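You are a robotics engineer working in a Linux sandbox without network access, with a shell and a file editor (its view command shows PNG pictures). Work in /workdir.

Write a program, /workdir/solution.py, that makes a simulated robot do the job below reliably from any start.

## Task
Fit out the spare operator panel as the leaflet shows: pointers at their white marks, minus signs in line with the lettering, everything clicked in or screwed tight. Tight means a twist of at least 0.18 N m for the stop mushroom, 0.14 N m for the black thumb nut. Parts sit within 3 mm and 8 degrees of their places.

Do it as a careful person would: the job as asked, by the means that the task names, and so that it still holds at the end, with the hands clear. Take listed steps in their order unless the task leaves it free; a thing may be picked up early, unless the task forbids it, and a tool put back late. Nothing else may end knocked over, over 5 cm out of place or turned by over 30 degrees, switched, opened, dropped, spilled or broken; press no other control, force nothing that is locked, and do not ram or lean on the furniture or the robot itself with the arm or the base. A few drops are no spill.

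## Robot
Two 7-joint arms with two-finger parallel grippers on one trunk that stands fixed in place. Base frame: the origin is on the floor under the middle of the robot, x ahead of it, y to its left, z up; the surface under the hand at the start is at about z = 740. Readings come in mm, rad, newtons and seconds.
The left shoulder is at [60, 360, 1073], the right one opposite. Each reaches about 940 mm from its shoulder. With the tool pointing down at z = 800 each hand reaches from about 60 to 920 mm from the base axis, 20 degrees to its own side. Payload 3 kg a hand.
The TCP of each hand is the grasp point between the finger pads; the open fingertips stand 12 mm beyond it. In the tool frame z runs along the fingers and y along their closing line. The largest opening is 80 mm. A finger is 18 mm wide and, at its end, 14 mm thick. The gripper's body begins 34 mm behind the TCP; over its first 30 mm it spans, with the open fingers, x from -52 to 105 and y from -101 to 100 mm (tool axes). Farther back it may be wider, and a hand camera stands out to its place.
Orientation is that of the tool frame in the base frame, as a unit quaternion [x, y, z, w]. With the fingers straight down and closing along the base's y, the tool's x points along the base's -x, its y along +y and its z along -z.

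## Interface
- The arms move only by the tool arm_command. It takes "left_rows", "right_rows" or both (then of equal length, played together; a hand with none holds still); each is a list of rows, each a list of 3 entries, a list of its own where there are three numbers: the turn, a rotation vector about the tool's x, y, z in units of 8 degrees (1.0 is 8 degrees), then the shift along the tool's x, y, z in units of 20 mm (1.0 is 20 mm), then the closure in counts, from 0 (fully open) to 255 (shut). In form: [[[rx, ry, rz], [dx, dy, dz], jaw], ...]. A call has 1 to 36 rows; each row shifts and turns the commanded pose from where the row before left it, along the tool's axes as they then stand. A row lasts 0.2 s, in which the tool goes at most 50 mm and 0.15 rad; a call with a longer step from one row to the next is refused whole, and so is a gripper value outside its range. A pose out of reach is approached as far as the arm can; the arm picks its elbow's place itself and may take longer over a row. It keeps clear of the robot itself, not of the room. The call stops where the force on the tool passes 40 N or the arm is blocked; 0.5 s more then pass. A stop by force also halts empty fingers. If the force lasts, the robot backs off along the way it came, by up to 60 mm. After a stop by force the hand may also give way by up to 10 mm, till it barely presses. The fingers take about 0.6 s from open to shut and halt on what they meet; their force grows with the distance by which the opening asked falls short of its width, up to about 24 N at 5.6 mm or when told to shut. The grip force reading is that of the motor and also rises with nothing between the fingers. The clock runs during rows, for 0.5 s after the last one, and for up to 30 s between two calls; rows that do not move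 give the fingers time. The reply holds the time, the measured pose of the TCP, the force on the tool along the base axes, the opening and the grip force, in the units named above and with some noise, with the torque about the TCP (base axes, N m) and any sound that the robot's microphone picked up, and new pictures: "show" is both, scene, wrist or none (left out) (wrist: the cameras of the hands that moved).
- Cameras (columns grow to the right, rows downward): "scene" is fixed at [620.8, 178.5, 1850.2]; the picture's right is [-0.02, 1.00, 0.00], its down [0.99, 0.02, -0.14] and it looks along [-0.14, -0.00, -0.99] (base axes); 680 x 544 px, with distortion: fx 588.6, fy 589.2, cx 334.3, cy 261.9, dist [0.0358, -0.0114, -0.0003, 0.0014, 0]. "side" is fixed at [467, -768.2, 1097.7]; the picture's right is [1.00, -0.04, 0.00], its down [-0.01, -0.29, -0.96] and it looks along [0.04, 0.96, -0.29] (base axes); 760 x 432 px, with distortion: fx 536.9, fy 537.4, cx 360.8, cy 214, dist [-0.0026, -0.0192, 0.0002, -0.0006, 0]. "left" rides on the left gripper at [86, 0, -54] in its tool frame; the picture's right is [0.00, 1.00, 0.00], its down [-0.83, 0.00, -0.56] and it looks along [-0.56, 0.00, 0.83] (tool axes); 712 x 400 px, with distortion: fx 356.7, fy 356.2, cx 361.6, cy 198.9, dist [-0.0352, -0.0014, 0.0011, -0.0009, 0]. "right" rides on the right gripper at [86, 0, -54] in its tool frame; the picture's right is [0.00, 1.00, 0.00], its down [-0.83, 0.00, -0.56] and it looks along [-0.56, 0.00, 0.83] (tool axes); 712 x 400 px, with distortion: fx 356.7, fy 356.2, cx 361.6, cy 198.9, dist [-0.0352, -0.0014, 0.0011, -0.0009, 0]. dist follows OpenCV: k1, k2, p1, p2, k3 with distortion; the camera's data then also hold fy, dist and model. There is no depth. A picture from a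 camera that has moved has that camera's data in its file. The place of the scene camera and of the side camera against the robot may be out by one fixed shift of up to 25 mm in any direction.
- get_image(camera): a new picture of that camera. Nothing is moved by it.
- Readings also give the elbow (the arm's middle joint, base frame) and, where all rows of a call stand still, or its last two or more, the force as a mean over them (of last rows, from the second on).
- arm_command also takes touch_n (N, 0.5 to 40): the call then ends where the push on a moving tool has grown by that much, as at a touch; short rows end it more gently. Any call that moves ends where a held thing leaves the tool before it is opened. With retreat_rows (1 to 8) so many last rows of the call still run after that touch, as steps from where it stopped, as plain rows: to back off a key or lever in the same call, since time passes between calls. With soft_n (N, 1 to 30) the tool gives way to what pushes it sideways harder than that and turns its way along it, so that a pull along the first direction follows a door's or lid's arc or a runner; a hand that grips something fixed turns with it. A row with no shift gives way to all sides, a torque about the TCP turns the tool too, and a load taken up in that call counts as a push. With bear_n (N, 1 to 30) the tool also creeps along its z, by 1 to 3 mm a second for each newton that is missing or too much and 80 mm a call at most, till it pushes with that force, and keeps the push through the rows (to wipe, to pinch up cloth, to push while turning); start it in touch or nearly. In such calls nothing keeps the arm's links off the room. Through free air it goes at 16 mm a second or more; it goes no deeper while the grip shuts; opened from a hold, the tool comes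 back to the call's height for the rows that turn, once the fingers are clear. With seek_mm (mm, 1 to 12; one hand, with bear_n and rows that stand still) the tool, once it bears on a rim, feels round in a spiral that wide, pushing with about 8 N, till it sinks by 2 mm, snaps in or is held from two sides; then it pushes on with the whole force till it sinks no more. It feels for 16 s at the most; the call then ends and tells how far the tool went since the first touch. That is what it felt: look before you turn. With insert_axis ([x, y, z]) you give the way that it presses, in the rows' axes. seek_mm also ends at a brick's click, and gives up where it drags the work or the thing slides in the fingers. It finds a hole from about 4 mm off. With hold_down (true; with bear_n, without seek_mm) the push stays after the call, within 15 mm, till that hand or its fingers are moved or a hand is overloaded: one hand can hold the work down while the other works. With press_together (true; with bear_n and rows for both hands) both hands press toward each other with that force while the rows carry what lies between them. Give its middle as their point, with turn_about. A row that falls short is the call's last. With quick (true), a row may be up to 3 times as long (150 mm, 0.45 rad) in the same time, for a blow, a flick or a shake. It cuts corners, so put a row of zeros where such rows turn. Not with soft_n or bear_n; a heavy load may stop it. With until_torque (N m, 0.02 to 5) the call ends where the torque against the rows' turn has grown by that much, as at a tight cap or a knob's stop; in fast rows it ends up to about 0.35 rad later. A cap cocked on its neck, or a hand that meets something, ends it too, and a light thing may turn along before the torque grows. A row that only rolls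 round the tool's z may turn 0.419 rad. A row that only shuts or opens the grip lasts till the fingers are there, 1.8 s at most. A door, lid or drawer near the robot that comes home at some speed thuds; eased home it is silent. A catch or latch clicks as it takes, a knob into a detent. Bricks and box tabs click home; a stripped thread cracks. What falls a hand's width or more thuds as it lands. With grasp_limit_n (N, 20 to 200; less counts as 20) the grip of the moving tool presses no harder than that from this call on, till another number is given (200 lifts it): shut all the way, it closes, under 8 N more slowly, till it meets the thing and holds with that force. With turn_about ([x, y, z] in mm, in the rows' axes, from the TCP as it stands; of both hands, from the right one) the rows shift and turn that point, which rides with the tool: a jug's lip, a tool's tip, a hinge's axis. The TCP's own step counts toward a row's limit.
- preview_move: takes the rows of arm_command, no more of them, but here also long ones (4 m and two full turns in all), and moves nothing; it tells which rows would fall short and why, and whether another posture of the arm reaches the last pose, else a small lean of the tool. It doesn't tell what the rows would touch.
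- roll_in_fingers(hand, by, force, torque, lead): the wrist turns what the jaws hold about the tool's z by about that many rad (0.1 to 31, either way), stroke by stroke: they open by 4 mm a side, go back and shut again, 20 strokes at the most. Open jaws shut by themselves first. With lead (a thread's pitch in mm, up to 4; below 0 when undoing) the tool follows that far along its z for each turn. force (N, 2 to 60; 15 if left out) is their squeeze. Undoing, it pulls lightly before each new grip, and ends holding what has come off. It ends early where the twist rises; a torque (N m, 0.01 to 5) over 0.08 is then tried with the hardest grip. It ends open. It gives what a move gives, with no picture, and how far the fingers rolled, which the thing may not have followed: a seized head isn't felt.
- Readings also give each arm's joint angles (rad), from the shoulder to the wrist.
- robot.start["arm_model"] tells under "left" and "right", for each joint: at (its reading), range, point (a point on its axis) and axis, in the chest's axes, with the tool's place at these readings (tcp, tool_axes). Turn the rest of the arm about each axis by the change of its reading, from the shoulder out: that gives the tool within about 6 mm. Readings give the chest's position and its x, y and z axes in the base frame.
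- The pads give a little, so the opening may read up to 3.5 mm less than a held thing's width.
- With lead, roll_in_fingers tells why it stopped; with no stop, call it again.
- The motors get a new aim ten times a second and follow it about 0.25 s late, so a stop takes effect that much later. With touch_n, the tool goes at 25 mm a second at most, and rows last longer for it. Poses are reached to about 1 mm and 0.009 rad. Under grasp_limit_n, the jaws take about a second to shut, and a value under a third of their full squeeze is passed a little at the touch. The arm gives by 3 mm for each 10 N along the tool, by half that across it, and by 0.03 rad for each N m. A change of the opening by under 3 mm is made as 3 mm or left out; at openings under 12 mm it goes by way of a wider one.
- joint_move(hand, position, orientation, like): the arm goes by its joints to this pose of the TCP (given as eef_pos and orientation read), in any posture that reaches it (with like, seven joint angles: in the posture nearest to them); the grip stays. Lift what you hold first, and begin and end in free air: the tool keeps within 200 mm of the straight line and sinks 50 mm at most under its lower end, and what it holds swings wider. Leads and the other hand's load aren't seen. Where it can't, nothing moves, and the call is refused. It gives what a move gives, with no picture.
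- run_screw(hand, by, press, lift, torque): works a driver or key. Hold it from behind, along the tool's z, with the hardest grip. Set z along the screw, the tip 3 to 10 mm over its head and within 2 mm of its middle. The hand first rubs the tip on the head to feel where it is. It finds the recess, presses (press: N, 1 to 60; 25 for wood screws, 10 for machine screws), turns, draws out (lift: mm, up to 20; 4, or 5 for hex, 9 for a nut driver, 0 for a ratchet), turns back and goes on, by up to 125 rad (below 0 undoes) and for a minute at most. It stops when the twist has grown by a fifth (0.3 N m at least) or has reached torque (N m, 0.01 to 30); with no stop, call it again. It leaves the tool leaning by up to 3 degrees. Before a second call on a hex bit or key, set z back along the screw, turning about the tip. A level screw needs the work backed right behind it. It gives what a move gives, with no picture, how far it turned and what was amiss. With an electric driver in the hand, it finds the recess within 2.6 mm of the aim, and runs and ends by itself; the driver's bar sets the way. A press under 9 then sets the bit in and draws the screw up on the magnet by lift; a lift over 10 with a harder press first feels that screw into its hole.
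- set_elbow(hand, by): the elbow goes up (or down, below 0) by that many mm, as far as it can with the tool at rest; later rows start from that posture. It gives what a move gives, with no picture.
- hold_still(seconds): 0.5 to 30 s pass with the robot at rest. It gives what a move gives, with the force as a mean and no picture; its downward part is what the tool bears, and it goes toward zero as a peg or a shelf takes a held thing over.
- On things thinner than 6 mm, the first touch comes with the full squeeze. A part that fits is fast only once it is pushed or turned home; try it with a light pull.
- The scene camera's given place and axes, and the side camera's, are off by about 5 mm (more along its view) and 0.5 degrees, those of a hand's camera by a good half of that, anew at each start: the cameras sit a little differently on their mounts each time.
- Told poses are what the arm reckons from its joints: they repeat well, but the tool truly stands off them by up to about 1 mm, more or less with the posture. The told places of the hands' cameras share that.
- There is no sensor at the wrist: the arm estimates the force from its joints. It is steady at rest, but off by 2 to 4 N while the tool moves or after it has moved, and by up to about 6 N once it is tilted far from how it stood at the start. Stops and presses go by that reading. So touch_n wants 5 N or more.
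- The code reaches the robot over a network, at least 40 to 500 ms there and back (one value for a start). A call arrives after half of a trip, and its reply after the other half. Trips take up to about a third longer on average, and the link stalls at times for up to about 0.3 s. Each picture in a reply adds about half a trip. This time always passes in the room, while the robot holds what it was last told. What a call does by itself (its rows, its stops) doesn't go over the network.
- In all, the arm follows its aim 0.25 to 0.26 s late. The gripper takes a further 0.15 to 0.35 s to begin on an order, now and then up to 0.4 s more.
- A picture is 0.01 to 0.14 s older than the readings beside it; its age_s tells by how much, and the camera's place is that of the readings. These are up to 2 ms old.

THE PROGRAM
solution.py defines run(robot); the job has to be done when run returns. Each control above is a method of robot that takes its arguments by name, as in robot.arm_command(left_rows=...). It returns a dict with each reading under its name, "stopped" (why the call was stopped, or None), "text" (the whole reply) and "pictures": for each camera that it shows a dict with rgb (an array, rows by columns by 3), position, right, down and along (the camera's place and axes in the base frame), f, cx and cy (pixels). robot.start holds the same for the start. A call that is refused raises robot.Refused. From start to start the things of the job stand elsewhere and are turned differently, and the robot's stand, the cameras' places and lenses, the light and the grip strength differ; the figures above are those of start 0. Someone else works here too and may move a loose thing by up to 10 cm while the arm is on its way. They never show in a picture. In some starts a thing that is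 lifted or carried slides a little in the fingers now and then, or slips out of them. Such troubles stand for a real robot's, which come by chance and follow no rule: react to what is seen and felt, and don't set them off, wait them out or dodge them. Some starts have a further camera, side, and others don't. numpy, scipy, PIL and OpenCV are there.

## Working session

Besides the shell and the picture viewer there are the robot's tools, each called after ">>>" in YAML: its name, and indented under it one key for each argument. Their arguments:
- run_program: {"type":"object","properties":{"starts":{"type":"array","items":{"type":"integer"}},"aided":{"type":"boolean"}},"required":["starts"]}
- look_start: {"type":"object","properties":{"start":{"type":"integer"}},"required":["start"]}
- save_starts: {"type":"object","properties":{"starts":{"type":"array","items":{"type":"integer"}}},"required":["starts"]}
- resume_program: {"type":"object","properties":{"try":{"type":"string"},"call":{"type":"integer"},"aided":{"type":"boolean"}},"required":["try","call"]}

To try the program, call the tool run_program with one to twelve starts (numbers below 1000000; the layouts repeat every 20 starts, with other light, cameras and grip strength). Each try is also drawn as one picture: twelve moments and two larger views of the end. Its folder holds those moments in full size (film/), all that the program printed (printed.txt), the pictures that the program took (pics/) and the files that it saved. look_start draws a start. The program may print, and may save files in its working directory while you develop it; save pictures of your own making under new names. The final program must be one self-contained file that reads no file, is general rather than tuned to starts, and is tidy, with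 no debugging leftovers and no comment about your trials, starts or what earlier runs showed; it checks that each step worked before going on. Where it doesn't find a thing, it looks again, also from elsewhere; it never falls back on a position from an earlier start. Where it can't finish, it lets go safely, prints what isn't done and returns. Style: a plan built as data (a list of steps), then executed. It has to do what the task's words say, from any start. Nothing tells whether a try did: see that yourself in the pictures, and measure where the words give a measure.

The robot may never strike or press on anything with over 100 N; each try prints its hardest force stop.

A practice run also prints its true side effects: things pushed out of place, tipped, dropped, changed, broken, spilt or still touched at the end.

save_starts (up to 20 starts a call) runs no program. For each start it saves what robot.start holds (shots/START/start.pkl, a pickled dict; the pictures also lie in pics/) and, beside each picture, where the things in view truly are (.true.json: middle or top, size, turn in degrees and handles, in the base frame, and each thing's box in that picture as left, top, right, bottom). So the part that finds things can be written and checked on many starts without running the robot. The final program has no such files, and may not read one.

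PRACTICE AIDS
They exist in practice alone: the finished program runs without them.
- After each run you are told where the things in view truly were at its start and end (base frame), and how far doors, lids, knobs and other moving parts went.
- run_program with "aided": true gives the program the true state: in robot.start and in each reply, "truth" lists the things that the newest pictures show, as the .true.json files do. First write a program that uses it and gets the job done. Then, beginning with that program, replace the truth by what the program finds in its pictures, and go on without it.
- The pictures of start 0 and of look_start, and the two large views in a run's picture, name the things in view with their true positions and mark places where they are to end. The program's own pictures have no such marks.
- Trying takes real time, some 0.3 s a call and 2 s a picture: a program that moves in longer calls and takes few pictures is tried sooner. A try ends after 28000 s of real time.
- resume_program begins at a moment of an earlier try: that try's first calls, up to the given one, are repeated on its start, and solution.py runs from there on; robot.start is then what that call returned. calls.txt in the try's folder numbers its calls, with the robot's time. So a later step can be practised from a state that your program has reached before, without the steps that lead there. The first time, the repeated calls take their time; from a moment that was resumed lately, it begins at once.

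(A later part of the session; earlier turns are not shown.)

```bash
cd /workdir/dev; cat src/30_camera.py src/35_panel.py src/40_shapes.py
```

```text
# ---------------------------------------------------------------- hand cameras

CAMERA_AT = np.array([86.0, 0.0, -54.0])
CAMERA_AXES = np.array([[0, 1, 0], [-0.8267, 0, -0.5626], [-0.5626, 0, 0.8267]])


def looking_at(target, distance, yaw, pitch):
    """The tool pose that puts the target in the middle of the hand camera's picture."""
    R = tool_axes(yaw, pitch)
    return target - R @ (CAMERA_AXES[2] * distance + CAMERA_AT), R


@dataclass
class Calibration:
    mount: np.ndarray  # the camera's shift and turn against its told place on the hand
    origin: np.ndarray  # the panel's middle in the base frame, as this arm reckons it
    yaw: float = 0.0
    grey: np.ndarray = None  # the panel's colour to this camera

    def local(self, p, R):
        return (p - self.origin) @ yawed(self.yaw), yawed(-self.yaw) @ R

    def base(self, p, R):
        return self.origin + yawed(self.yaw) @ p, yawed(self.yaw) @ R


class View:
    """A hand camera's picture, placed in the panel's frame."""

    def __init__(self, picture, opening, calibration):
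        self.picture, self.opening, self.grey = picture, opening, calibration.grey
        self.rgb = picture["rgb"]
        self.size = np.array(self.rgb.shape[1::-1])
        u, _, v = np.linalg.svd(np.array([picture[k] for k in ("right", "down", "along")], float))
        eye, axes = calibration.local(np.array(picture["position"], float), (u @ v).T)
        self.tool_R = axes @ CAMERA_AXES
        self.tool_p = eye - self.tool_R @ CAMERA_AT
        self.eye = eye + self.tool_R @ calibration.mount[:3]
        self.axes = turn(calibration.mount[3:]) @ axes.T
        self.K = np.array([[picture["f"], 0, picture["cx"]], [0, picture["fy"], picture["cy"]], [0, 0, 1]])
        self.dist = np.array(picture["dist"], float)

    def scale(self, p):
        """Pixels to the mm at a point."""
        return self.K[0, 0] / max((p - self.eye) @ self.axes[2], 50)

    def project(self, points):
        q = (np.asarray(points, float) - self.eye) @ self.axes.T
        x, y = (np.clip(q[..., i] / np.maximum(q[..., 2], 1.0), -20, 20) for i in (0, 1))
        k1, k2, p1, p2, k3 = self.dist
        r2 = np.minimum(x * x + y * y, 2.0)
        gain = 1 + r2 * (k1 + r2 * (k2 + r2 * k3))
        x, y = x * gain + 2 * p1 * x * y + p2 * (r2 + 2 * x * x), y * gain + p1 * (r2 + 2 * y * y) + 2 * p2 * x * y
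        return np.stack([self.K[0, 0] * x + self.K[0, 2], self.K[1, 1] * y + self.K[1, 2]], -1)

    def on_level(self, pixels, z):
        pixels = np.asarray(pixels, float)
        flat = cv2.undistortPoints(pixels.reshape(-1, 1, 2), self.K, self.dist).reshape(pixels.shape)
        rays = flat @ self.axes[:2] + self.axes[2]
        return self.eye + rays * ((z - self.eye[2]) / np.minimum(rays[..., 2], -1e-3))[..., None]

    def sample(self, image, points):
        return cv2.remap(image, self.project(points).astype(np.float32), None, cv2.INTER_LINEAR)

    @cached_property
    def tones(self):
        """The picture with its dark tones spread out, for finding edges."""
        return cv2.GaussianBlur(np.sqrt(self.rgb.astype(np.float32) + 4), (0, 0), 0.7)

    def cover(self, solids, margin=0):
        """The pixels that these convex solids, each given by its corners, cover."""
        mask = np.zeros(self.rgb.shape[:2], np.uint8)
        for corners in solids:
            ahead = (corners - self.eye) @ self.axes[2] > 20
            if ahead.sum() > 2:
                cv2.fillConvexPoly(mask, cv2.convexHull(self.project(corners[ahead]).round().astype(np.int32)), 1)
        return cv2.dilate(mask, np.ones((2 * margin + 1,) * 2)) > 0

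    @cached_property
    def hidden(self):
        """The pixels that the fingers cover."""
        y = self.opening / 2
        pad = [(y - 0.5, y + 15, -6.5), (y - 0.5, y + 15, 12.5)]
        shank = [(y + 8, y + 16, -6), (y + 15, y + 28, -22), (y + 15, y + 28, -36)]
        return self.cover([np.array([[x, side * y, z] for *ys, z in piece for y in ys for x in (-10, 10)])
                           @ self.tool_R.T + self.tool_p for side in (1, -1) for piece in (pad, shank)], 2)

    def shows(self, points, margin=5):
        pixels = self.project(points).round().astype(int)
        inside = ((pixels >= margin) & (pixels < self.size - margin)).all(-1)
        pixels = np.clip(pixels, 0, self.size - 1)
        return inside & ~self.hidden[pixels[..., 1], pixels[..., 0]]


# ---------------------------------------------------------------- the panel

def hole_distance(u, v, hole):
    """How far a point of the panel's top lies outside the hole's edge."""
    du, dv, (size, square) = u - hole[0], v - hole[1], hole[2:]
    return (np.maximum(abs(du), abs(dv)) if square else np.hypot(du, dv)) - size


def find_panel(view):
    """Match the pattern of the panel's holes anywhere in the picture: score, middle, yaw."""
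    step, span = 2, 300
    u, v = np.meshgrid(np.arange(-90, 90, step), np.arange(-170, 170, step), indexing="ij")
    pattern = np.zeros(u.shape, np.float32)
    for hole in HOLES:
        d = hole_distance(u, v, hole)
        inside, around = d < 0, (d > 1) & (d < 6)
        pattern += (inside / inside.sum() - around / around.sum()) / len(HOLES)
    value = view.rgb.max(2)
    dark = np.clip((1 - value / (cv2.medianBlur(value, 61) + 4.0)) / 0.6, 0, 1).astype(np.float32)
    u, v = np.meshgrid(np.arange(-90 - span, 90 + span, step), np.arange(-170 - span, 170 + span, step), indexing="ij")
    middle, matches = view.on_level(view.size / 2, 0), []
    for yaw in range(-30, 31, 3):
        flat = view.sample(dark, np.stack([u, v, 0 * u], -1) @ yawed(yaw).T + middle)
        _, score, _, (j, i) = cv2.minMaxLoc(cv2.matchTemplate(flat, pattern, cv2.TM_CCORR))
        matches.append((score, middle + yawed(yaw) @ [i * step - span, j * step - span, 0], yaw))
    return max(matches, key=lambda match: match[0])


def hole_pixel(view, hole, middle, yaw, reach):
    """The pixel of a hole's middle, from where the top turns dark; None if its edge isn't clean."""
    u, v, size, square = hole
    if square:
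        normals = np.repeat([[1, 0], [0, 1], [-1, 0], [0, -1]], 9, 0)
        rim = normals * size + normals[:, ::-1] * np.tile(np.linspace(-4, 4, 9), 4)[:, None]
    else:
        normals = ring(1, 0)[:, :2]
        rim = normals * size
    steps = np.arange(reach, -reach, -0.1)
    grey, centre = view.rgb.mean(2).astype(np.float32), np.array([u, v], float)
    design = np.c_[normals, np.ones(len(normals))]
    for _ in range(3):
        points = (centre + rim[:, None] + normals[:, None] * steps[:, None]) @ yawed(yaw).T[:2] + middle
        if not view.shows(points).all():
            return None
        profiles = view.sample(grey, points)
        edges = steps[(profiles < 0.72 * np.median(profiles[:, :10])).argmax(1)]
        good = np.ones(len(edges), bool)
        for limit in (2.0, 1.0, 0.5, 0.5):
            solution = np.linalg.lstsq(design[good], edges[good], rcond=None)[0]
            good = abs(edges - design @ solution) < limit
        centre += solution[:2]
    if good.mean() < 0.85 or abs(solution[2]) > 0.8:
        return None
    return view.project(centre @ yawed(yaw).T[:2] + middle)


def calibrate(views, rough):
    """Fit the camera's mount and the panel's pose to the holes in the views: calibration and misfit."""
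    def calibration(x):
        return Calibration(x[:6], rough.origin + yawed(rough.yaw) @ x[6:9], rough.yaw + x[9])

    def placed(x):
        return [View(view.picture, view.opening, calibration(x)) for view in views]

    def misfits(x, sightings):
        cameras = placed(x)
        errors = [cameras[k].on_level(pixel, 0)[:2] - hole[:2] for k, hole, pixel in sightings]
        return np.r_[np.ravel(errors), x[:3] * 0.1, x[3:6] * 0.5]

    x, guesses = np.zeros(10), [find_panel(view)[1:] for view in placed(np.zeros(10))]
    for reach in (6, 3.5):
        sightings = [(k, hole, hole_pixel(view, hole, *guesses[k], reach))
                     for k, view in enumerate(placed(x)) for hole in HOLES]
        sightings = [sighting for sighting in sightings if sighting[2] is not None]
        if len(sightings) < 4 * len(views):
            return rough, np.inf
        x = least_squares(misfits, x, args=(sightings,), loss="soft_l1", f_scale=0.3).x
        guesses = [(np.zeros(3), 0)] * len(views)
    top, result = np.mgrid[-80:81:4, -160:161:4, 0:1][..., 0].T, calibration(x)
    result.grey = np.median(np.vstack([view.sample(view.rgb, top)[view.shows(top)] for view in placed(x)]), 0)
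    return result, np.median(abs(misfits(x, sightings)))


# ---------------------------------------------------------------- parts in pictures

def faces(view, part):
    """A part's convex pieces from far to near: colour, outline in space, outline in the picture."""
    p, R, shape = part.p, part.R, part.kind.shape
    level = (view.eye - p) @ R[:, 2]
    pieces = []
    for colour, points in sorted(shape, key=lambda piece: -max(piece[1][0, 2] - level, level - piece[1][-1, 2], 0)):
        points = points @ R.T + p
        if points[:, 2].max() > 0.6 or not over_panel(p) or p[2] < -20:  # else it is sunk in its hole
            pixels = view.project(points)
            hull = cv2.convexHull(pixels.astype(np.float32), returnPoints=False)[:, 0]
            pieces.append((colour, points[hull], pixels[hull]))
    return pieces


def paint(pieces, values, margin, zoom=1):
    """Draw the pieces, each with its value: the drawing and the pixel of its top left corner."""
    pixels = np.vstack([piece[2] for piece in pieces])
    corner = np.floor(pixels.min(0)).astype(int) - margin
    size = np.minimum(np.ceil(pixels.max(0)).astype(int) - corner + margin + 1, 500)
    drawing = np.zeros(size[::-1] * zoom, np.uint8)
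    for (_, _, outline), value in zip(pieces, values):
        fixed_point = np.round(((outline - corner + 0.5) * zoom - 0.5) * 16).astype(np.int32)
        cv2.fillConvexPoly(drawing, fixed_point, value, cv2.LINE_8, 4)
    return drawing, corner


def model_edges(view, part):
    """Points on the edges that a part would show: places, normals in the picture, weights."""
    pieces, zoom = faces(view, part), 3
    drawing, corner = paint(pieces, range(1, len(pieces) + 1), 4, zoom)
    colours = np.array(["ground"] + [piece[0] for piece in pieces])

    def piece_at(pixels):
        k = np.clip(np.round((pixels - corner + 0.5) * zoom - 0.5).astype(int), 0, np.array(drawing.shape[::-1]) - 1)
        return drawing[k[:, 1], k[:, 0]]

    edges = []
    for number, (colour, points, pixels) in enumerate(pieces, 1):
        loop = np.c_[points, pixels][np.r_[:len(points), 0]]
        way = np.r_[0, np.cumsum(np.linalg.norm(np.diff(loop[:, 3:], axis=0), axis=1))] + 1e-9
        before, at, after = (np.stack([np.interp((np.arange(1, way[-1], 2.5) + d) % way[-1], way, a) for a in loop.T], -1)
                             for d in (-1, 0, 1))
        normals = (after - before)[:, [4, 3]] * [1, -1]
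        normals /= np.linalg.norm(normals, axis=1, keepdims=True) + 1e-9
        inner, outer = piece_at(at[:, 3:] - 0.8 * normals), piece_at(at[:, 3:] + 0.8 * normals)
        shown = (inner == number) & (outer < number) & (colours[outer] != colour) & view.shows(at[:, :3])
        shown &= (at[:, 2] > -1) | ~over_panel(view.on_level(at[:, 3:], 0)) if len(at) else True
        edges.append(np.c_[at[:, :3], normals, np.where(outer == 0, 1.0, 0.6)][shown])
    edges = np.vstack(edges)
    return edges[:, :3], edges[:, 3:5], edges[:, 5]


def nearest_edges(view, pixels, normals, reach):
    """How far along each normal the picture's likeliest edge lies, and how strong it is."""
    t = np.arange(-reach - 1, reach + 1.01, 0.5)
    lines = (pixels[:, None] + normals[:, None] * t[:, None]).astype(np.float32)
    aside = (normals[:, None, ::-1] * [1, -1]).astype(np.float32)
    tones = sum(cv2.remap(view.tones, lines + k * aside, None, cv2.INTER_LINEAR, borderMode=cv2.BORDER_REPLICATE)
                for k in (-1, 0, 1)) / 3
    slope = np.linalg.norm(tones[:, 2:] - tones[:, :-2], axis=2)
    left, here, right, t = slope[:, :-2], slope[:, 1:-1], slope[:, 2:], t[2:-2]
    merit = (here >= np.maximum(left, right)) * np.minimum(here, 1 + 0.3 * here) * np.exp(-(t / reach) ** 2)
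    best = np.arange(len(merit)), merit.argmax(1)
    fine = 0.25 * (left - right)[best] / np.minimum((left - 2 * here + right)[best], -1e-6)
    return np.clip(t[best[1]] + fine, -reach, reach), np.where(merit[best] > 0, here[best], 0)


def fit_edges(views, part, leeway, reaches=(6, 4, 3, 2, 2, 1.5, 1.5)):
    """Move a part onto the edges in the views: the part as moved and the share of its edges found.

    Each row of leeway is a shift and a turn about the part's middle by which it may well be off.
    """
    leeway = np.array(leeway, float)
    centre, x = part.middle, np.zeros(len(leeway))
    for reach in reaches:
        slopes, misfits, found = [np.eye(len(x))], [-x], []
        for view in views:
            points, normals, weights = model_edges(view, part)
            if len(points) < 10:
                continue
            pixels = view.project(points)
            offsets, strengths = nearest_edges(view, pixels, normals, reach)
            moved = points + 0.01 * (leeway[:, None, :3] + np.cross(np.radians(leeway[:, None, 3:]), points - part.middle))
            weights = weights * np.clip(strengths / 0.6, 0, 1) / (1 + (offsets / (0.35 * reach)) ** 2)
            slopes.append(((view.project(moved) - pixels) * normals).sum(2).T / 0.01 * weights[:, None])
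            misfits.append(offsets * weights)
            found.extend((abs(offsets) < 1) & (strengths > 0.25))
        if not found:
            return part, 0.0
        step = np.linalg.lstsq(np.vstack(slopes), np.concatenate(misfits), rcond=None)[0]
        x, R = x + step, turn(step @ leeway[:, 3:]) @ part.R
        part = replace(part, p=centre + x @ leeway[:, :3] - R[:, 2] * part.kind.height / 2, R=R)
    return part, np.mean(found)


def pointer_heading(view, p):
    """Which way the bar on the top of an upright knob at p points; None if no bar shows."""
    xy = np.mgrid[-8:8:0.25, -8:8:0.25].reshape(2, -1).T
    points = np.c_[xy, np.full(len(xy), KINDS["knob"].height)] + p
    shown = (np.hypot(*xy.T) < 8) & view.shows(points, 1)
    if shown.mean() < 0.6:
        return None
    xy, grey = xy[shown], view.sample(view.rgb.mean(2).astype(np.float32), points[None, shown])[0]

    def misfits(x):
        along, across = (xy @ yawed(x[0])[:2, :2] - x[1:]).T
        design = np.c_[expit(4 * (POINTER - abs(across))) * expit(4 * along), np.ones(len(xy)), xy]
        weights = np.linalg.lstsq(design, grey, rcond=None)[0]
        return design @ np.r_[max(weights[0], 0), weights[1:]] - grey

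    start = min(([yaw, 0, 0] for yaw in range(0, 360, 10)), key=lambda x: np.linalg.norm(misfits(x)))
    fit = least_squares(misfits, start, x_scale=[10, 1, 1])
    return fit.x[0] if fit.fun.var() < 0.4 * grey.var() else None


def measured(views, part):
    """A resting part, shifted and turned on its level to fit close views, and the share of its edges found."""
    seen, share = fit_edges(views, part, [[8, 0, 0, 0, 0, 0], [0, 8, 0, 0, 0, 0], [0, 0, 0, 0, 0, 20]])
    if part.tilt < 1 and not part.kind.period:
        seen.R = part.R
    elif part.tilt < 1 and part.name == "knob" and (yaw := pointer_heading(views[0], seen.p)) is not None:
        seen.R = yawed(yaw)
    return seen, share
```

```bash
cd /workdir/dev; cat src/45_find.py src/60_arm.py
```

```text
# ---------------------------------------------------------------- finding parts

# The agreement, up to 2, that a close look has to show for a part to be believed to lie as thought.
EXAMINED, EXPECTED, DOUBTFUL = 0.8, 1.25, np.inf


@dataclass(eq=False)
class Part:
    name: str
    p: np.ndarray
    R: np.ndarray
    score: float = 0.0  # how much of a picture it explains, in mm2
    match: float = 0.0  # how well its colours agree with the picture, up to 1
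    apart: bool = True  # it shows whole, with bare ground around it
    proof: float = EXPECTED

    @property
    def kind(self):
        return KINDS[self.name]

    @property
    def middle(self):
        return self.p + self.R[:, 2] * self.kind.height / 2

    @property
    def points(self):
        return self.kind.points @ self.R.T + self.p

    @property
    def level(self):
        return 0.0 if over_panel(self.middle) else TABLE

    @property
    def tilt(self):
        return np.degrees(np.arccos(np.clip(self.R[2, 2], -1, 1)))

    @property
    def settled(self):
        return round(self.tilt) in self.kind.tilts


def box(half, low, high):
    return spread(np.linspace(-half[0], half[0], 9), np.linspace(-half[1], half[1], 17), (low, high))


def over_panel(p, margin=0):
    return (abs(p[..., :2]) < PANEL_HALF + margin).all(-1)


def resting(name, xy, R, level):
    """The part in this attitude with its middle over xy, set down on the level."""
    kind = KINDS[name]
    return Part(name, np.r_[xy - R[:2, 2] * kind.height / 2, level - (kind.points @ R[2]).min()], R)


def attitudes(kind, tilt, step=15):
    """The ways in which a part may be turned at this tilt."""
    period = {0: kind.period, 180: 90 * kind.square}.get(round(tilt), 360)
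    rolls = (0, 90) if kind.period == 180 and 45 < tilt < 135 else (0,)
    return [yawed(yaw) @ turn([0, tilt, 0]) @ yawed(roll) for yaw in range(0, period or 1, step) for roll in rolls]


def colour_features(rgb, ground):
    brightest = rgb.max(-1) + 0.25
    return np.stack([np.log((rgb.mean(-1) + 0.1) / (ground.mean(-1) + 0.1)),
                     (rgb[..., 0] - rgb[..., 1]) / brightest, (rgb[..., 2] - rgb[..., 1]) / brightest], -1)


def likeness(differences, spread):
    return -4.5 * np.log1p(((differences / spread) ** 2).sum(-1) / 6) - np.log(spread).sum()


def table_coloured(rgb):
    red, green, blue = (rgb[..., i] + 0.01 for i in range(3))
    return (blue > 1.08 * red) & (blue < 1.55 * red) & (blue > 1.03 * green) & (green > 0.4) & (green < 2.6)


class Scene:
    """A view read as colours: for each pixel, how much likelier each part colour is than the bare ground."""

    def __init__(self, view, fitted=(), heed=None):
        """The panel's holes and posts and the fitted parts are ignored, except at the place to heed."""
        self.view = view
        rgb = cv2.GaussianBlur(view.rgb.astype(np.float32), (0, 0), 0.6) / view.grey.astype(np.float32)
        self.rgb = rgb
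        self.scale = view.scale(view.on_level(view.size / 2, TABLE))
        top = view.cover([box(PANEL_HALF - 3, 0, 0)])
        panel = view.cover([box(PANEL_HALF + 1, TABLE, 0), box(FEET_HALF, TABLE, TABLE + 4)], 1)
        known = ([np.vstack([ring(r + 1, 0), ring(r + 1, z)]) + [x, y, 0] for x, y, r, z in POSTS]
                 + [ring(r + 1, 0, 1 if square else None) + [x, y, 0] for x, y, r, square in HOLES])
        known = [solid for solid in known + [part.points for part in fitted]
                 if heed is None or np.hypot(*(solid.mean(0)[:2] - heed)) > 5]
        table = cv2.medianBlur(np.uint8(table_coloured(cv2.blur(rgb, (3, 3)))), int(16 * self.scale) | 1) > 0
        size = int(75 * self.scale) | 1  # what isn't table and is larger than any part is foreign
        foreign = np.pad(np.uint8(view.hidden | ~table & ~panel), size, constant_values=1)
        foreign = cv2.morphologyEx(foreign, cv2.MORPH_OPEN, np.ones((size, size)))[size:-size, size:-size] > 0
        shown = ~view.hidden & ~view.cover(known, 1)
        self.heeded = {TABLE: shown & ~foreign & ~panel, 0: shown & ~foreign & (top | ~panel)}  # for parts on each level
        ground = np.where(top[..., None], self.usual(top & shown), self.usual(table & self.heeded[TABLE]))
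        features = colour_features(rgb, ground)
        off_ground = features - colour_features(ground, ground)
        off_ground[..., 0] /= np.where(off_ground[..., 0] < 0, 2, 1)  # shadows
        odds = {colour: likeness(features - middle, spread) for colour, (middle, spread) in COLOURS.items()}
        odds["ground"] = likeness(off_ground, GROUND_SPREAD)
        best = np.max(list(odds.values()), 0)
        agreement = {colour: np.exp((odds[colour] - best) / 2).astype(np.float32) for colour in odds}
        agreement["black"] = np.maximum(agreement["black"], 0.7 * agreement["white"] * self.glare())
        self.evidence = {colour: agreement[colour] - agreement["ground"] for colour in COLOURS}
        self.bare = (agreement["ground"] > 0.5) | table & (features[..., 0] < 0)
        shade = np.log(rgb.max(2) + 0.3)
        relief = (shade - cv2.GaussianBlur(shade, (0, 0), 2.5 * self.scale)) / 0.2
        for mark, sign, weight in (("light mark", 1, 12), ("dark mark", -1, 4)):  # small, but they tell much
            self.evidence[mark] = np.float32(weight * (np.clip(sign * relief, 0, 1) - 0.5))

    def glare(self):
        """Where the camera's lamp is mirrored by level faces, so that black looks pale."""
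        spot = ring(0.25 * (self.view.eye[2] - TABLE), TABLE) + self.view.eye * [1, 1, 0]
        return self.view.cover([spot])

    def usual(self, where):
        """The ground's colour about each pixel, judged from the given pixels."""
        rgb = self.rgb
        if where.sum() < 500:
            return np.ones_like(rgb)
        filled = np.where(where[..., None], rgb, np.median(rgb[where][::7], 0))
        small = np.clip(filled[2::4, 2::4] * 60, 0, 255).astype(np.uint8)
        smooth = cv2.medianBlur(small, int(self.scale * 15) * 2 + 1).astype(np.float32) / 60
        return cv2.resize(cv2.GaussianBlur(smooth, (0, 0), 2), rgb.shape[1::-1])

    def placed(self, part, reach):
        """The part shifted on its level by up to reach to where it explains most, with its score."""
        view, scale = self.view, self.view.scale(part.middle)
        pieces, names = faces(view, part), [None, *self.evidence, "hole", "steel"]
        drawing, corner = paint(pieces, [names.index(piece[0]) for piece in pieces], int(5 * scale) + 1)
        slack = int(reach * scale)
        size = np.array(drawing.shape[::-1]) + 2 * slack

        def window(image):
            return cv2.warpAffine(image, np.c_[np.eye(2), slack - corner], size.tolist(), flags=cv2.INTER_NEAREST)

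        heeded = window(np.uint8(self.heeded[part.level]))
        sums = {colour: cv2.matchTemplate(window(self.evidence[colour]) * heeded, np.float32(drawing == names.index(colour)), cv2.TM_CCORR)
                for colour in {piece[0] for piece in pieces} & set(self.evidence)}
        _, best, _, (j, i) = cv2.minMaxLoc(sum(sums.values()))
        agreeing = sum(sums[colour][i, j] for colour in sums if colour in COLOURS)
        under = np.s_[i:i + drawing.shape[0], j:j + drawing.shape[1]]
        body = (drawing > 0) & (drawing < names.index("hole"))
        heeded, bare = heeded[under] > 0, (heeded * window(np.uint8(self.bare)))[under] > 0
        near, far = (cv2.dilate(np.uint8(drawing > 0), np.ones((int(d * scale) * 2 + 1,) * 2)) > 0 for d in (2, 5))
        around = far & ~near
        apart = bare[around].sum() > max(0.65 * heeded[around].sum(), 0.3 * around.sum()) and heeded[body].sum() > 0.65 * body.sum()
        shift = view.on_level(view.project(part.middle) + [j - slack, i - slack], part.middle[2]) - part.middle
        score = best / scale ** 2 * heeded[far].mean() ** 2
        return Part(part.name, part.p + shift, part.R, score, agreeing / max(heeded[body].sum(), 1), apart)

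    def lacks(self, part):
        """Whether the part's place is in plain view and the part isn't there."""
        pixels = self.view.project(part.points[::5]).round().astype(int)
        plain = self.view.shows(part.points, 10).all() and self.heeded[part.level][pixels[:, 1], pixels[:, 0]].all()
        return plain and self.placed(part, 3).match < 0.2

    def spots(self, colour, width, level):
        """Places on a level about which enough of a colour shows for a thing of that width."""
        size = int(width * self.scale) | 1
        share = cv2.blur(np.maximum(self.evidence[colour], 0) * self.heeded[level], (size, size))
        share = cv2.GaussianBlur(share, (0, 0), size / 8)
        peaks = np.argwhere((share > 0.13) & (share == cv2.dilate(share, np.ones((size, size)))))
        places = [self.view.on_level(peak[::-1], level + 13)[:2] for peak in peaks[np.argsort(-share[tuple(peaks.T)])]]
        return [xy for xy in places if over_panel(xy) == (level == 0)][:12]

    def find(self, name, astray):
        """What may be parts of that name. One that is astray may lie anywhere and any way up."""
        kind, found = KINDS[name], []
        colours = dict.fromkeys(colour for colour, _ in kind.shape if colour in (kind.colour, "black" * astray))
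        ways = [R for tilt in kind.tilts[:None if astray else 1] for R in attitudes(kind, tilt)]
        for level, colour in product((TABLE, 0) if astray else (TABLE,), colours):
            for xy in self.spots(colour, kind.width, level):
                part = max((self.placed(resting(name, xy, R, level), 10) for R in ways), key=lambda part: part.score)
                if part.match > 0.35 and part.apart:
                    found.append(replace(part, proof=DOUBTFUL) if astray else part)
        return found


def judged(scenes, part):
    tries = [scene.placed(part, 1) for scene in scenes]
    return replace(part, score=np.mean([each.score for each in tries]), match=np.mean([each.match for each in tries]))


def located(scenes, part):
    """The part as the scenes show it near its place, at its height and tilt, and the agreement of edges and colours."""
    def tried(R):
        tries = [scene.placed(Part(part.name, part.middle - R[:, 2] * part.kind.height / 2, R), 12) for scene in scenes]
        p = np.average([each.p for each in tries], 0, [max(each.score, 1) for each in tries])
        return judged(scenes, replace(part, p=p, R=R))

    ways = attitudes(part.kind, part.tilt, 10) if part.settled else [part.R]
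    best, share = measured([scene.view for scene in scenes], max(map(tried, ways), key=lambda guess: guess.score))
    best = judged(scenes, best)
    return best, share + best.match


def propped(scenes, part):
    """Likewise for a part that may lie higher or lean on something."""
    fits = [fit_edges([scene.view for scene in scenes], replace(part, p=part.p + lift * UP),
                      np.diag([8, 8, 8, 20, 20, 20]), (14, 12, 10, 8, 6, 4, 3, 2, 2, 1.5)) for lift in (0, 7, 14)]
    best, share = max(fits, key=lambda fit: fit[1])
    best = judged(scenes, best)
    return best, share + best.match


def overlap(a, b):
    return np.hypot(*(a.middle - b.middle)[:2]) < 0.4 * (a.kind.width + b.kind.width)


def in_line(view, a, b):
    """Whether two parts take up much the same place in a view."""
    apart = np.linalg.norm(view.project(a.middle) - view.project(b.middle))
    return apart < 0.33 * sum(part.kind.width * view.scale(part.middle) for part in (a, b))


def distinct(parts, wanted=None):
    """The best of the parts, none on top of another; with wanted, no more of a name than that list holds."""
    kept = []
    for part in sorted(parts, key=lambda part: -part.score * part.match):
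        surplus = wanted is not None and sum(other.name == part.name for other in kept) >= wanted.count(part.name)
        if not surplus and not any(overlap(part, other) for other in kept):
            kept.append(part)
    return kept

# ---------------------------------------------------------------- the arms

RESTING = np.array([0.2, 0.0, 0.0, 2.1, 0.0, 1.0, 0.0])
STIFFNESS = 2.4  # N for each mm that the arm is asked to go beyond what it meets


class Trouble(Exception):
    """Something didn't work out, but another attempt may."""


class Stuck(Exception):
    """The job can't go on."""


class Chain:
    """An arm's joints, to tell ahead which poses it reaches and with how much to spare."""

    def __init__(self, model, chest, calibration):
        self.at, self.limits = np.array(model["at"], float), np.array(model["range"], float)
        self.points, axes = calibration.local(np.add(model["point"], chest), np.transpose(model["axis"]))
        self.tcp, self.tool = calibration.local(np.add(model["tcp"], chest), np.transpose(model["tool_axes"]))
        self.axes = axes.T
        self.limits[2] = -1.3, 1.3                          # the elbow stays up,
        self.limits[3, 0], self.limits[5, 0] = 0.55, 0.05  # and neither it nor the wrist gets straight

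    def forward(self, joints):
        R, shift, axes, points = np.eye(3), np.zeros(3), [], []
        for axis, point, angle in zip(self.axes, self.points, joints - self.at):
            axes.append(R @ axis)
            points.append(R @ point + shift)
            R = R @ cv2.Rodrigues(axis * angle)[0]
            shift = points[-1] - R @ point
        return R @ self.tcp + shift, R @ self.tool, np.array(axes), np.array(points)

    def solve(self, p, R):
        """The joint angles for a pose in the usual posture, elbow up, and the least margin to a joint's end."""
        joints, (low, high) = RESTING.copy(), self.limits.T
        joints[6] = np.radians(heading((self.forward(joints)[1].T @ R)[:, 0])) * np.sign(self.axes[6] @ self.tool[:, 2])
        for _ in range(25):
            at, axes_now, axes, points = self.forward(joints)
            error = np.r_[(p - at) / 300, cv2.Rodrigues(R @ axes_now.T)[0][:, 0]]
            jacobian = np.c_[np.cross(axes, at - points) / 300, axes].T
            pull = -0.3 * joints * [0, 0, 1, 0, 0.3, 0, 0]
            step = pull + jacobian.T @ np.linalg.solve(jacobian @ jacobian.T + 0.002 * np.eye(6), error - jacobian @ pull)
            joints += step / max(1, abs(step).max() / 0.5)
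            joints[:6] = np.clip(joints, low, high)[:6]
            if abs(error).max() < 0.003:
                break
        joints[6] = wrapped(joints[6] - self.limits[6].mean(), 2 * np.pi) + self.limits[6].mean()
        margin = np.minimum(joints - low, high - joints).min()
        return joints, margin if abs(error).max() < 0.01 else -1.0

    def sweep(self, joints, p, R):
        """The poses that the tool passes when the joints go straight from these angles to a pose."""
        return [self.forward(angles)[:2] for angles in np.linspace(joints, self.solve(p, R)[0], 9)]


class Arm:
    def __init__(self, robot, side):
        self.robot, self.side, self.sign = robot, side, 1 if side == "left" else -1
        self.jaw, self.reply = 0, robot.start
        self.clicked = False            # a part was heard to snap in, and not to pop out again
        self.hold, self.grip = None, 0  # the held part in the tool's frame, and the opening on it
        self.troubled = []              # poses at which something went wrong
        self.adopt(Calibration(np.zeros(6), ROUGH_PANEL))

    def adopt(self, calibration):
        self.calibration = calibration
        self.chain = Chain(self.robot.start["arm_model"][self.side], self.robot.start["chest position"], calibration)
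        self.read(self.reply)

    def read(self, reply):
        self.reply = reply
        p, quaternion, self.force, self.joints = (np.array(reply[f"{self.side}_{name}"], float) for name in
                                                  ("eef_pos", "orientation", "contact_force", "joint angles"))
        self.p, self.R = self.calibration.local(p, Rotation.from_quat(quaternion).as_matrix())
        self.opening, self.squeeze = reply[f"{self.side}_width"], reply[f"{self.side}_finger_force"]
        heard = "".join(line for line in reply["text"].splitlines() if line.startswith("heard"))
        if "snap" in heard or "pop" in heard:
            self.clicked = heard.rfind("snap") > heard.rfind("pop")
        if heard: note("   ", heard)  # dev

    @property
    def held(self):
        return Part(self.hold.name, self.p + self.R @ self.hold.p, self.R @ self.hold.R)

    def bearing(self, p):
        return heading(p - self.chain.points[0])

    def across(self, p):
        """How far points lie beyond the robot's middle, on the other arm's side."""
        return -self.sign * (p[..., 1] + self.calibration.origin[1])

    def margin(self, p, R):
        return self.chain.solve(p, R)[1]

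    def strain(self, p, R):
        """A cost for how hard the pose and the space above it are to reach, and for trouble met near it."""
        margin = self.margin(p, R)
        margin = min(margin, self.margin(p + 100 * UP, R)) if margin > 0.03 else margin
        wrist = p - 200 * R[:, 2]
        crossing = max(self.across(wrist) - 80, 0) / np.clip(wrist[0] - self.chain.points[0, 0] - 320, 25, 200)
        troubles = sum(np.hypot(*(p - at)[:2]) < 30 and np.trace(axes.T @ R) > 2.9 for at, axes in self.troubled)
        return 0.08 / margin + crossing + 2 * troubles if margin > 0.03 else np.inf

    def is_at(self, p, R, mm, degrees):
        return np.linalg.norm(p - self.p) < mm and np.linalg.norm(turn_of(self.R.T @ R)) < degrees

    def is_wound(self):
        """Whether the joints have drifted from the usual posture."""
        joints, margin = self.chain.solve(self.p, self.R)
        return margin > 0 and abs(joints - self.joints).max() > 0.45

    def way(self, p, R, start=None, step=45):
        """The poses of a straight move. In a long one the tool turns the way that its joints allow."""
        start = self.p if start is None else start
        between = [] if self.is_at(np.r_[p[:2], self.p[2]], R, 150, 12) else self.chain.sweep(self.joints, p, R)[1:-1]
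        keys = Rotation.from_matrix([self.R, *(axes for _, axes in between), R])
        turning = np.degrees((keys[:-1].inv() * keys[1:]).magnitude().max()) * (len(keys) - 1)
        shares = np.linspace(0, 1, 1 + int(np.ceil(max(np.linalg.norm(p - start) / step, turning / 8.2, 1))))
        return list(zip(start + np.outer(shares, p - start), Slerp(np.linspace(0, 1, len(keys)), keys)(shares).as_matrix()))

    def play(self, rows, **options):
        """Run rows; gives why they were stopped, or None."""
        for first in range(0, len(rows), 36):
            self.read(self.robot.arm_command(**{f"{self.side}_rows": rows[first:first + 36]}, **options))
            if self.reply["stopped"]:
                if "as much as was asked" not in self.reply["stopped"] and "it sank" not in self.reply["stopped"]: note("   STOPPED:", self.reply["stopped"][:130], self.p, self.force)  # dev
                break
        if "out of reach" in self.reply["text"]: note("   ", [l for l in self.reply["text"].splitlines() if "out of reach" in l][0][:200], self.joints)  # dev
        return self.reply["stopped"]

    def still(self, rows):
        return [[[0, 0, 0], [0, 0, 0], self.jaw]] * rows

    def move(self, p, R=None, step=45, rest=0, **options):
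        poses = self.way(p, self.R if R is None else R, step=step)
        rows = [[(turn_of(a.T @ b) / 8).tolist(), (a.T @ (to - at) / 20).tolist(), self.jaw]
                for (at, a), (to, b) in zip(poses, poses[1:])]
        return self.play(rows + self.still(rest), **options)

    def rise(self, by, **options):
        return self.move(self.p + by * UP, **options)

    def feel(self, p, R, step, touch, slack):
        """Move till within slack of a pose, or till a touch is felt twice at one place; tells whether it got there."""
        for _ in range(4):
            before = self.p
            self.move(p, R, step=step, rest=1, touch_n=touch)
            if np.linalg.norm(self.p - p) < slack or np.linalg.norm(self.p - before) < 2:
                break
        return np.linalg.norm(self.p - p) < slack

    def settle(self, p, R):
        """Go to a pose close by and make up for what the arm falls short."""
        for _ in range(3):
            if not self.is_at(p, R, 0.35, 0.4):
                self.move(p, R, step=25, rest=1)

    def repose(self, p, R):
        """Go to a pose by the joints, into the usual posture, if the robot finds a way."""
        position, axes = self.calibration.base(p, R)
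        before = self.joints  # dev
        try:
            self.read(self.robot.joint_move(hand=self.side, position=position.tolist(), like=self.chain.solve(p, R)[0].tolist(),
                                            orientation=Rotation.from_matrix(axes).as_quat().tolist()))
            note("   reposed", self.p, before, self.joints)  # dev
        except self.robot.Refused as refusal:
            print(f"The {self.side} arm keeps its posture: {refusal}")
            note("   REFUSED", p, self.joints, self.chain.solve(p, R))  # dev

    def push(self, force, z):
        """Press down with about that force, on something that holds the TCP at height z."""
        self.rise(z - self.p[2] - (force - max(self.force[2], 0)) / STIFFNESS, step=1.5, rest=2)

    def seek(self):
        self.play(self.still(3), bear_n=10, seek_mm=4, insert_axis=(-self.R[2]).tolist())

    def roll(self, by, **options):
        """Turn what lies between the fingers; gives how far, and whether it got tight."""
        self.read(self.robot.roll_in_fingers(hand=self.side, by=by, force=15, **options))
        self.open_to(self.opening + 1)
        note("   roll", self.p, [l[:150] for l in self.reply["text"].splitlines() if not l.startswith(("left_", "right_", "chest", "time"))])  # dev
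        return self.reply["fingers rolled"], "rose to the torque" in self.reply["text"]

    def open_to(self, width):
        """Set the opening that the next rows ask for."""
        self.jaw = int(np.clip(255 * (1 - width / 80), 0, 255))

    def set_fingers(self, width):
        self.open_to(width)
        if self.play(self.still(3)):  # the fingertips rub on something
            self.rise(1, rest=3)

    def holds_on(self):
        """Shut the fingers once more, to tell whether the part is still between them."""
        self.set_fingers(0)
        if self.opening < 0.5 * self.grip:
            self.hold = None
        return self.hold is not None

    def release(self, width):
        """Open the fingers till they are free."""
        for extra in (0, 0, 4, 8):
            self.set_fingers(width + extra)
            if self.squeeze < 8 and self.opening > min(width, 80) - 2.5:
                break
            note("   not free", self.opening, width, self.squeeze)  # dev
        self.hold = None

    def look(self):
        reply = self.robot.get_image(camera=self.side)
        self.truth = reply.get("truth")  # dev
        return View(reply["pictures"][self.side], self.opening, self.calibration)
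```

```bash
cd /workdir/dev; cat src/65_plan.py
```

```text
# ---------------------------------------------------------------- room for the hand

def shell(half, *profile):
    """Points 6 mm apart on a surface that runs along y and has this profile in x and z."""
    line = np.vstack([np.linspace(a, b, int(np.hypot(*np.subtract(a, b)) / 6) + 2) for a, b in zip(profile, profile[1:])])
    return np.array([(x, y, z) for x, z in line for y in np.linspace(-half, half, half // 3 + 2)])


FINGER = np.vstack([spread((-9, -3, 3, 9), (0, 7, 14), (12, 4)), spread((-9, 0, 9), (16,), (-6,)),
                    spread((-10, 0, 10), (22,), (-14,)), spread((-10, 0, 10), (28,), (-22,))])
HAND_BODY = np.vstack([  # the palm, the bracket behind it, the camera and the wrist, with some room to spare
    shell(103, (-33, -85), (-33, -57), (-19.5, -32), (19.5, -32), (33, -57), (33, -85)),
    shell(20, (-54, -77), (-54, -41), (-30, -41)), shell(24, (68, -43), (99, -43), (112, -63)),
    *[ring(58, z, n=16) for z in (-100, -150, -200)]])
LOAD = np.vstack([ring(29, 14, n=8), ring(15, 28, n=8)])  # what a held part may take up
COLUMNS, DEPTHS = np.arange(-640, 641, 8), np.arange(120, 420, 4)
LEAFLET_LEAN, CARTON_TOP = 0.56, TABLE + 90


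def hand_points(opening):
    finger = FINGER + [0, opening / 2, 0]
    return np.vstack([finger, finger * [1, -1, 1], HAND_BODY])


def column_of(points):
    return np.clip(np.round((points[..., 1] - COLUMNS[0]) / 8).astype(int), 0, len(COLUMNS) - 1)


class Room:
    """What the hand has to keep clear of."""

    def __init__(self):
        self.loose, self.fitted = [], []
        self.free = np.zeros((len(DEPTHS), len(COLUMNS)), bool)
        self.brown = self.free.copy()
        self.front, self.leaning = np.full(len(COLUMNS), DEPTHS[0]), np.zeros(len(COLUMNS), bool)

    def map_back(self, scene):
        """Note how far back the table is clear, and whether the leaning leaflet or a carton ends it."""
        cells = spread(DEPTHS, COLUMNS, (TABLE,)).reshape(*self.free.shape, 3)
        rgb, shown = scene.view.sample(scene.rgb, cells), scene.view.shows(cells)
        self.free |= shown & table_coloured(rgb)
        self.brown |= shown & (rgb[..., 0] > 1.35 * rgb[..., 2])
        taken = ~self.free
        for part in self.loose:
            taken &= np.hypot(*np.moveaxis(cells - part.middle, 2, 0)[:2]) > part.kind.radius + 18

        def share_behind(mask):
            return cv2.blur(np.float32(mask), (3, 12), anchor=(1, 0), borderType=cv2.BORDER_REPLICATE)

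        starts = taken & (share_behind(taken) > 0.6)
        starts[-1] = True
        first = starts.argmax(0)
        self.front = minimum_filter1d(DEPTHS[first], 3)
        self.leaning = share_behind(self.brown)[first, np.arange(len(first))] < 0.2

    def holds(self, part):
        """Whether a part lies in front of the things at the back, as the leaflet's pictures of parts don't."""
        return not self.free.any() or part.middle[0] < self.front[column_of(part.middle)]

    def gaps(self, points, but=None):
        """The least distance of the points from each thing in the room, except the part given."""
        solids = np.array([(x, y, r, z) for x, y, r, z in POSTS]
                          + [(*part.middle[:2], np.hypot(*(part.points - part.middle)[:, :2].T).max(), part.points[:, 2].max())
                             for part in self.loose + self.fitted if part is not but])
        low = points[points[:, 2] <= max(solids[:, 3].max(), points[:, 2].min()) + 25]
        aside = np.hypot(low[:, :1] - solids[:, 0], low[:, 1:2] - solids[:, 1]) - solids[:, 2]
        blocks = [np.maximum((abs(low[:, :2]) - half).max(1), low[:, 2] - top).min()
                  for half, top in ((PANEL_HALF, 0), (FEET_HALF, TABLE + 5))]
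        column = column_of(points)
        setback = np.where(self.leaning[column], LEAFLET_LEAN * (points[:, 2] - TABLE), 200 * (points[:, 2] > CARTON_TOP))
        return np.r_[np.maximum(aside, low[:, 2:] - solids[:, 3]).min(0), blocks, points[:, 2].min() - TABLE,
                     (self.front[column] + setback - points[:, 0]).min() - 4]

    def clearance(self, p, R):
        """How far the open hand, with what it may hold, keeps from everything."""
        return self.gaps(np.vstack([hand_points(80), LOAD]) @ R.T + p).min()

    def crowding(self, p, R, opening, level, but):
        """A cost for how near the hand comes to things; infinite where it may touch one."""
        points = hand_points(opening) @ R.T + p
        tips = np.s_[:2 * len(FINGER), 2]
        points[tips] = np.maximum(points[tips], level + 7)  # the fingertips are meant to come near their level
        gaps = self.gaps(points, but)
        return np.inf if gaps.min() < 0 else 3 * np.exp(-gaps / 3).sum() + 8 * max(1.5 - gaps.min(), 0)

    def clearings(self, arm, part):
        """A few roomy places on the table that the arm reaches with ease."""
        spots = spread(range(-300, 101, 25), range(-425, 426, 25), (TABLE + 10,))
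        room = np.array([np.delete(self.gaps(spot[None], part), -2).min() for spot in spots])
        reach = np.hypot(*(spots - arm.chain.points[0])[:, :2].T)
        merit = np.minimum(room, 130) - 0.4 * np.maximum(abs(reach - 540) - 60, 0) - 0.05 * abs(spots[:, 1])
        merit -= np.maximum(arm.across(spots) - 40, 0)
        chosen = []
        for spot in spots[np.argsort(-merit), :2]:
            if len(chosen) < 3 and all(np.hypot(*(spot - other)) > 60 for other in chosen):
                chosen.append(spot)
        return chosen

    def rests(self, arm, part):
        """The part, the same way up, in those places."""
        return [resting(part.name, xy, yawed(yaw) @ part.R, TABLE) for xy in self.clearings(arm, part) for yaw in range(0, 360, 30)]


# ---------------------------------------------------------------- choosing grasps

PICK_PLAY, RELEASE_PLAY = 9, 6  # how much wider than a part the fingers open
EASY, HARD = 8, 16  # costs of a move
TURNING_SPOTS = np.array([(-3, 143), (-9, -146)])  # at the panel's ends, where a tipped hand has room below it


@dataclass(eq=False)
class Grasp:
    p: np.ndarray
    R: np.ndarray
    width: float
    doubt: float = 0  # a cost for being shallow or askew
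    askew: bool = False


@dataclass(eq=False)
class Place:
    p: np.ndarray
    R: np.ndarray
    goal: Part    # where the part is to be
    short: float  # by how much the fingertips keep it from getting there


@dataclass(eq=False)
class Move:
    """One transfer of a part."""
    cost: float
    arm: Arm
    part: Part
    grasp: Grasp
    place: Place
    seats: bool


def lowest_tcp(R, level):
    """The height at which the fingertips just clear the level."""
    return level + 1.8 + 12 * abs(R[2, 2]) + 9 * abs(R[2, 0]) + 25 * abs(R[2, 1])


def pitch_of(R):
    return np.degrees(np.arccos(np.clip(-R[2, 2], -1, 1)))


def grasps(part, rough):
    """The ways to take a part from above with the jaws level; rough ones may leave it turned in the jaws."""
    kind, axis, points = part.kind, part.R[:, 2], part.points
    tilted, lying = abs(axis[2]) < 0.996, abs(axis[2]) < 0.8
    facing = heading(axis if tilted else part.R[:, 0])
    for yaw in range(0, 360, 15):
        askew = abs(wrapped(yaw, 90)) if lying or kind.square else abs(wrapped(yaw, 180)) * tilted
        line = tool_axes(facing + yaw)[:, 1]
        across = (points - part.middle) @ line
        width, point = np.ptp(across), part.middle + line * (across.max() + across.min()) / 2
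        if askew and not rough:
            continue
        if lying and yaw % 180 == 0:
            width, point = kind.width, part.p + axis * kind.waist
        elif axis[2] > 0.8:
            width, point = width if kind.square else kind.width, part.p + axis * kind.grip
        touched = [points[side * (points - point) @ line > width / 2 - 1.3, 2].max(initial=-99) for side in (1, -1)]
        top = point[2] + 2 if lying and yaw % 180 == 0 and not kind.square else min(touched)
        for pitch in range(-50, 31, 5 if rough else 10):
            R = tool_axes(facing + yaw, pitch)
            deepest, highest = max(point[2], lowest_tcp(R, part.level)), lowest_tcp(R, top - 6)
            for lift in np.unique(np.clip(np.arange(0, 16 if rough else 6, 2.5), 0, max(highest - deepest, 0))):
                yield Grasp(np.r_[point[:2], deepest + lift], R, width, lift / 5 + askew / 10, askew > 0)


def spun(part, step=15):
    """The part turned about the vertical in all the ways that leave it looking the same."""
    return [Part(part.name, part.p, yawed(yaw) @ part.R) for yaw in range(0, 360, part.kind.period or step)]


def tipped(part, grasp, spots, lean):
    """The part tipped about the jaws' line to within lean of its next resting attitude on the way to upright."""
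    wanted = (part.kind.side if part.tilt > 140 else 0) + lean
    tips = [turn(grasp.R[:, 1] * sign * (part.tilt - wanted)) for sign in (1, -1)]
    return [resting(part.name, xy, yawed(yaw - heading(grasp.R[:, 1])) @ tip @ part.R, 0 if over_panel(xy) else TABLE)
            for tip in tips if abs((tip @ part.R)[2, 2] - np.cos(np.radians(wanted))) < 0.01
            for xy in spots if over_panel(xy) or -0.6 < (tip @ grasp.R)[2, 0] < 0.83 for yaw in range(0, 360, 15)]


class Planner:
    """Weighs grasps and places for one arm and one part by room, reach and lean of the hand."""

    def __init__(self, room, arm, part):
        self.room, self.arm, self.part, self.known = room, arm, part, {}

    def cost(self, p, R, opening, level, limit):
        """What a pose of the hand costs; only worked out in full if that is less than the limit."""
        cost = pitch_of(R) / 25 if pitch_of(R) < 79 else np.inf
        for term, work_out in (("room", lambda: self.room.crowding(p, R, opening, level, self.part)),
                               ("reach", lambda: self.arm.strain(p, R))):
            if cost >= limit:
                return np.inf
            key = (term, np.r_[p * 2, R.ravel() * 100, opening].astype(int).tobytes())
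                self.known[key] = work_out()
            cost += self.known[key]
        return cost

    def place(self, grasp, held, goals, limit=np.inf):
        """The best of the goals for a part that lies as held does in this grasp: cost and place."""
        best = limit, None
        for goal in goals:
            motion = goal.R @ held.R.T
            p, R = goal.p + motion @ (grasp.p - held.p), motion @ grasp.R
            level = max(goal.level, goal.points[:, 2].min())
            short = max(0, lowest_tcp(R, level) - 0.5 - p[2])
            if short < 4.5:
                p, cost = p + UP * short, short / 2 + (3 - np.trace(motion)) / 10 + np.linalg.norm(p - grasp.p) / 1000
                cost += self.cost(p, R, grasp.width + RELEASE_PLAY, level, best[0] - cost)
                if cost < best[0]:
                    best = cost, Place(p, R, goal, short)
        return best

    def transfer(self, part, goals, limit, seats=False, rough=False):
        """The best move of the part, lying thus, to one of its goals; None if none costs less than the limit."""
        def detour(grasp):
            return grasp.doubt + (3 - np.trace(self.arm.R.T @ grasp.R)) / 12 + np.linalg.norm(grasp.p - self.arm.p) / 1000

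        best = None
        for grasp in sorted(grasps(part, rough), key=lambda grasp: detour(grasp) + pitch_of(grasp.R) / 25):
            cost = detour(grasp)
            cost += self.cost(grasp.p, grasp.R, grasp.width + PICK_PLAY, part.level, limit - cost)
            if cost < limit:
                more, place = self.place(grasp, part, goals(grasp), limit - cost)
                if place:
                    best, limit = Move(cost + more, self.arm, part, grasp, place, seats), cost + more - 0.1
        return best

    def onward(self, part, step, limit):
        """Seat the part if it is upright, else tip it up: all the way, or so far that it falls into place."""
        if part.tilt < 30:
            return self.transfer(part, lambda grasp: spun(step.home), limit, seats=True)
        move = self.transfer(part, lambda grasp: tipped(part, grasp, TURNING_SPOTS, 0), limit)
        if move or limit <= EASY:
            return move
        spots = [*TURNING_SPOTS, *self.room.clearings(self.arm, self.part)]
        return self.transfer(part, lambda grasp: tipped(part, grasp, spots, part.kind.lean), limit)

    def aside(self, step, planners, limit):
        """Move the part to a clear spot from which it costs less than the limit to go on."""
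        rests = self.room.rests(self.arm, self.part)
        while move := self.transfer(self.part, lambda grasp: rests, 25, rough=True):
            rest = move.place.goal
            if any(planner.onward(rest, step, limit) for planner in planners):
                return replace(move, cost=move.cost + limit)
            rests.remove(rest)
        return None


def cheapest(moves):
    return min(filter(None, moves), key=lambda move: move.cost, default=None)


def choose(room, arms, part, step):
    """The next move for a part: onward if that is easy, else first aside; None if there is no way."""
    planners = [Planner(room, arm, part) for arm in arms]
    move = cheapest(planner.onward(part, step, HARD) for planner in planners)
    for limit in (EASY, HARD - 3):
        if not move or move.cost > limit + 2:
            move = cheapest([move] + [planner.aside(step, planners, limit) for planner in planners])
    return move
```

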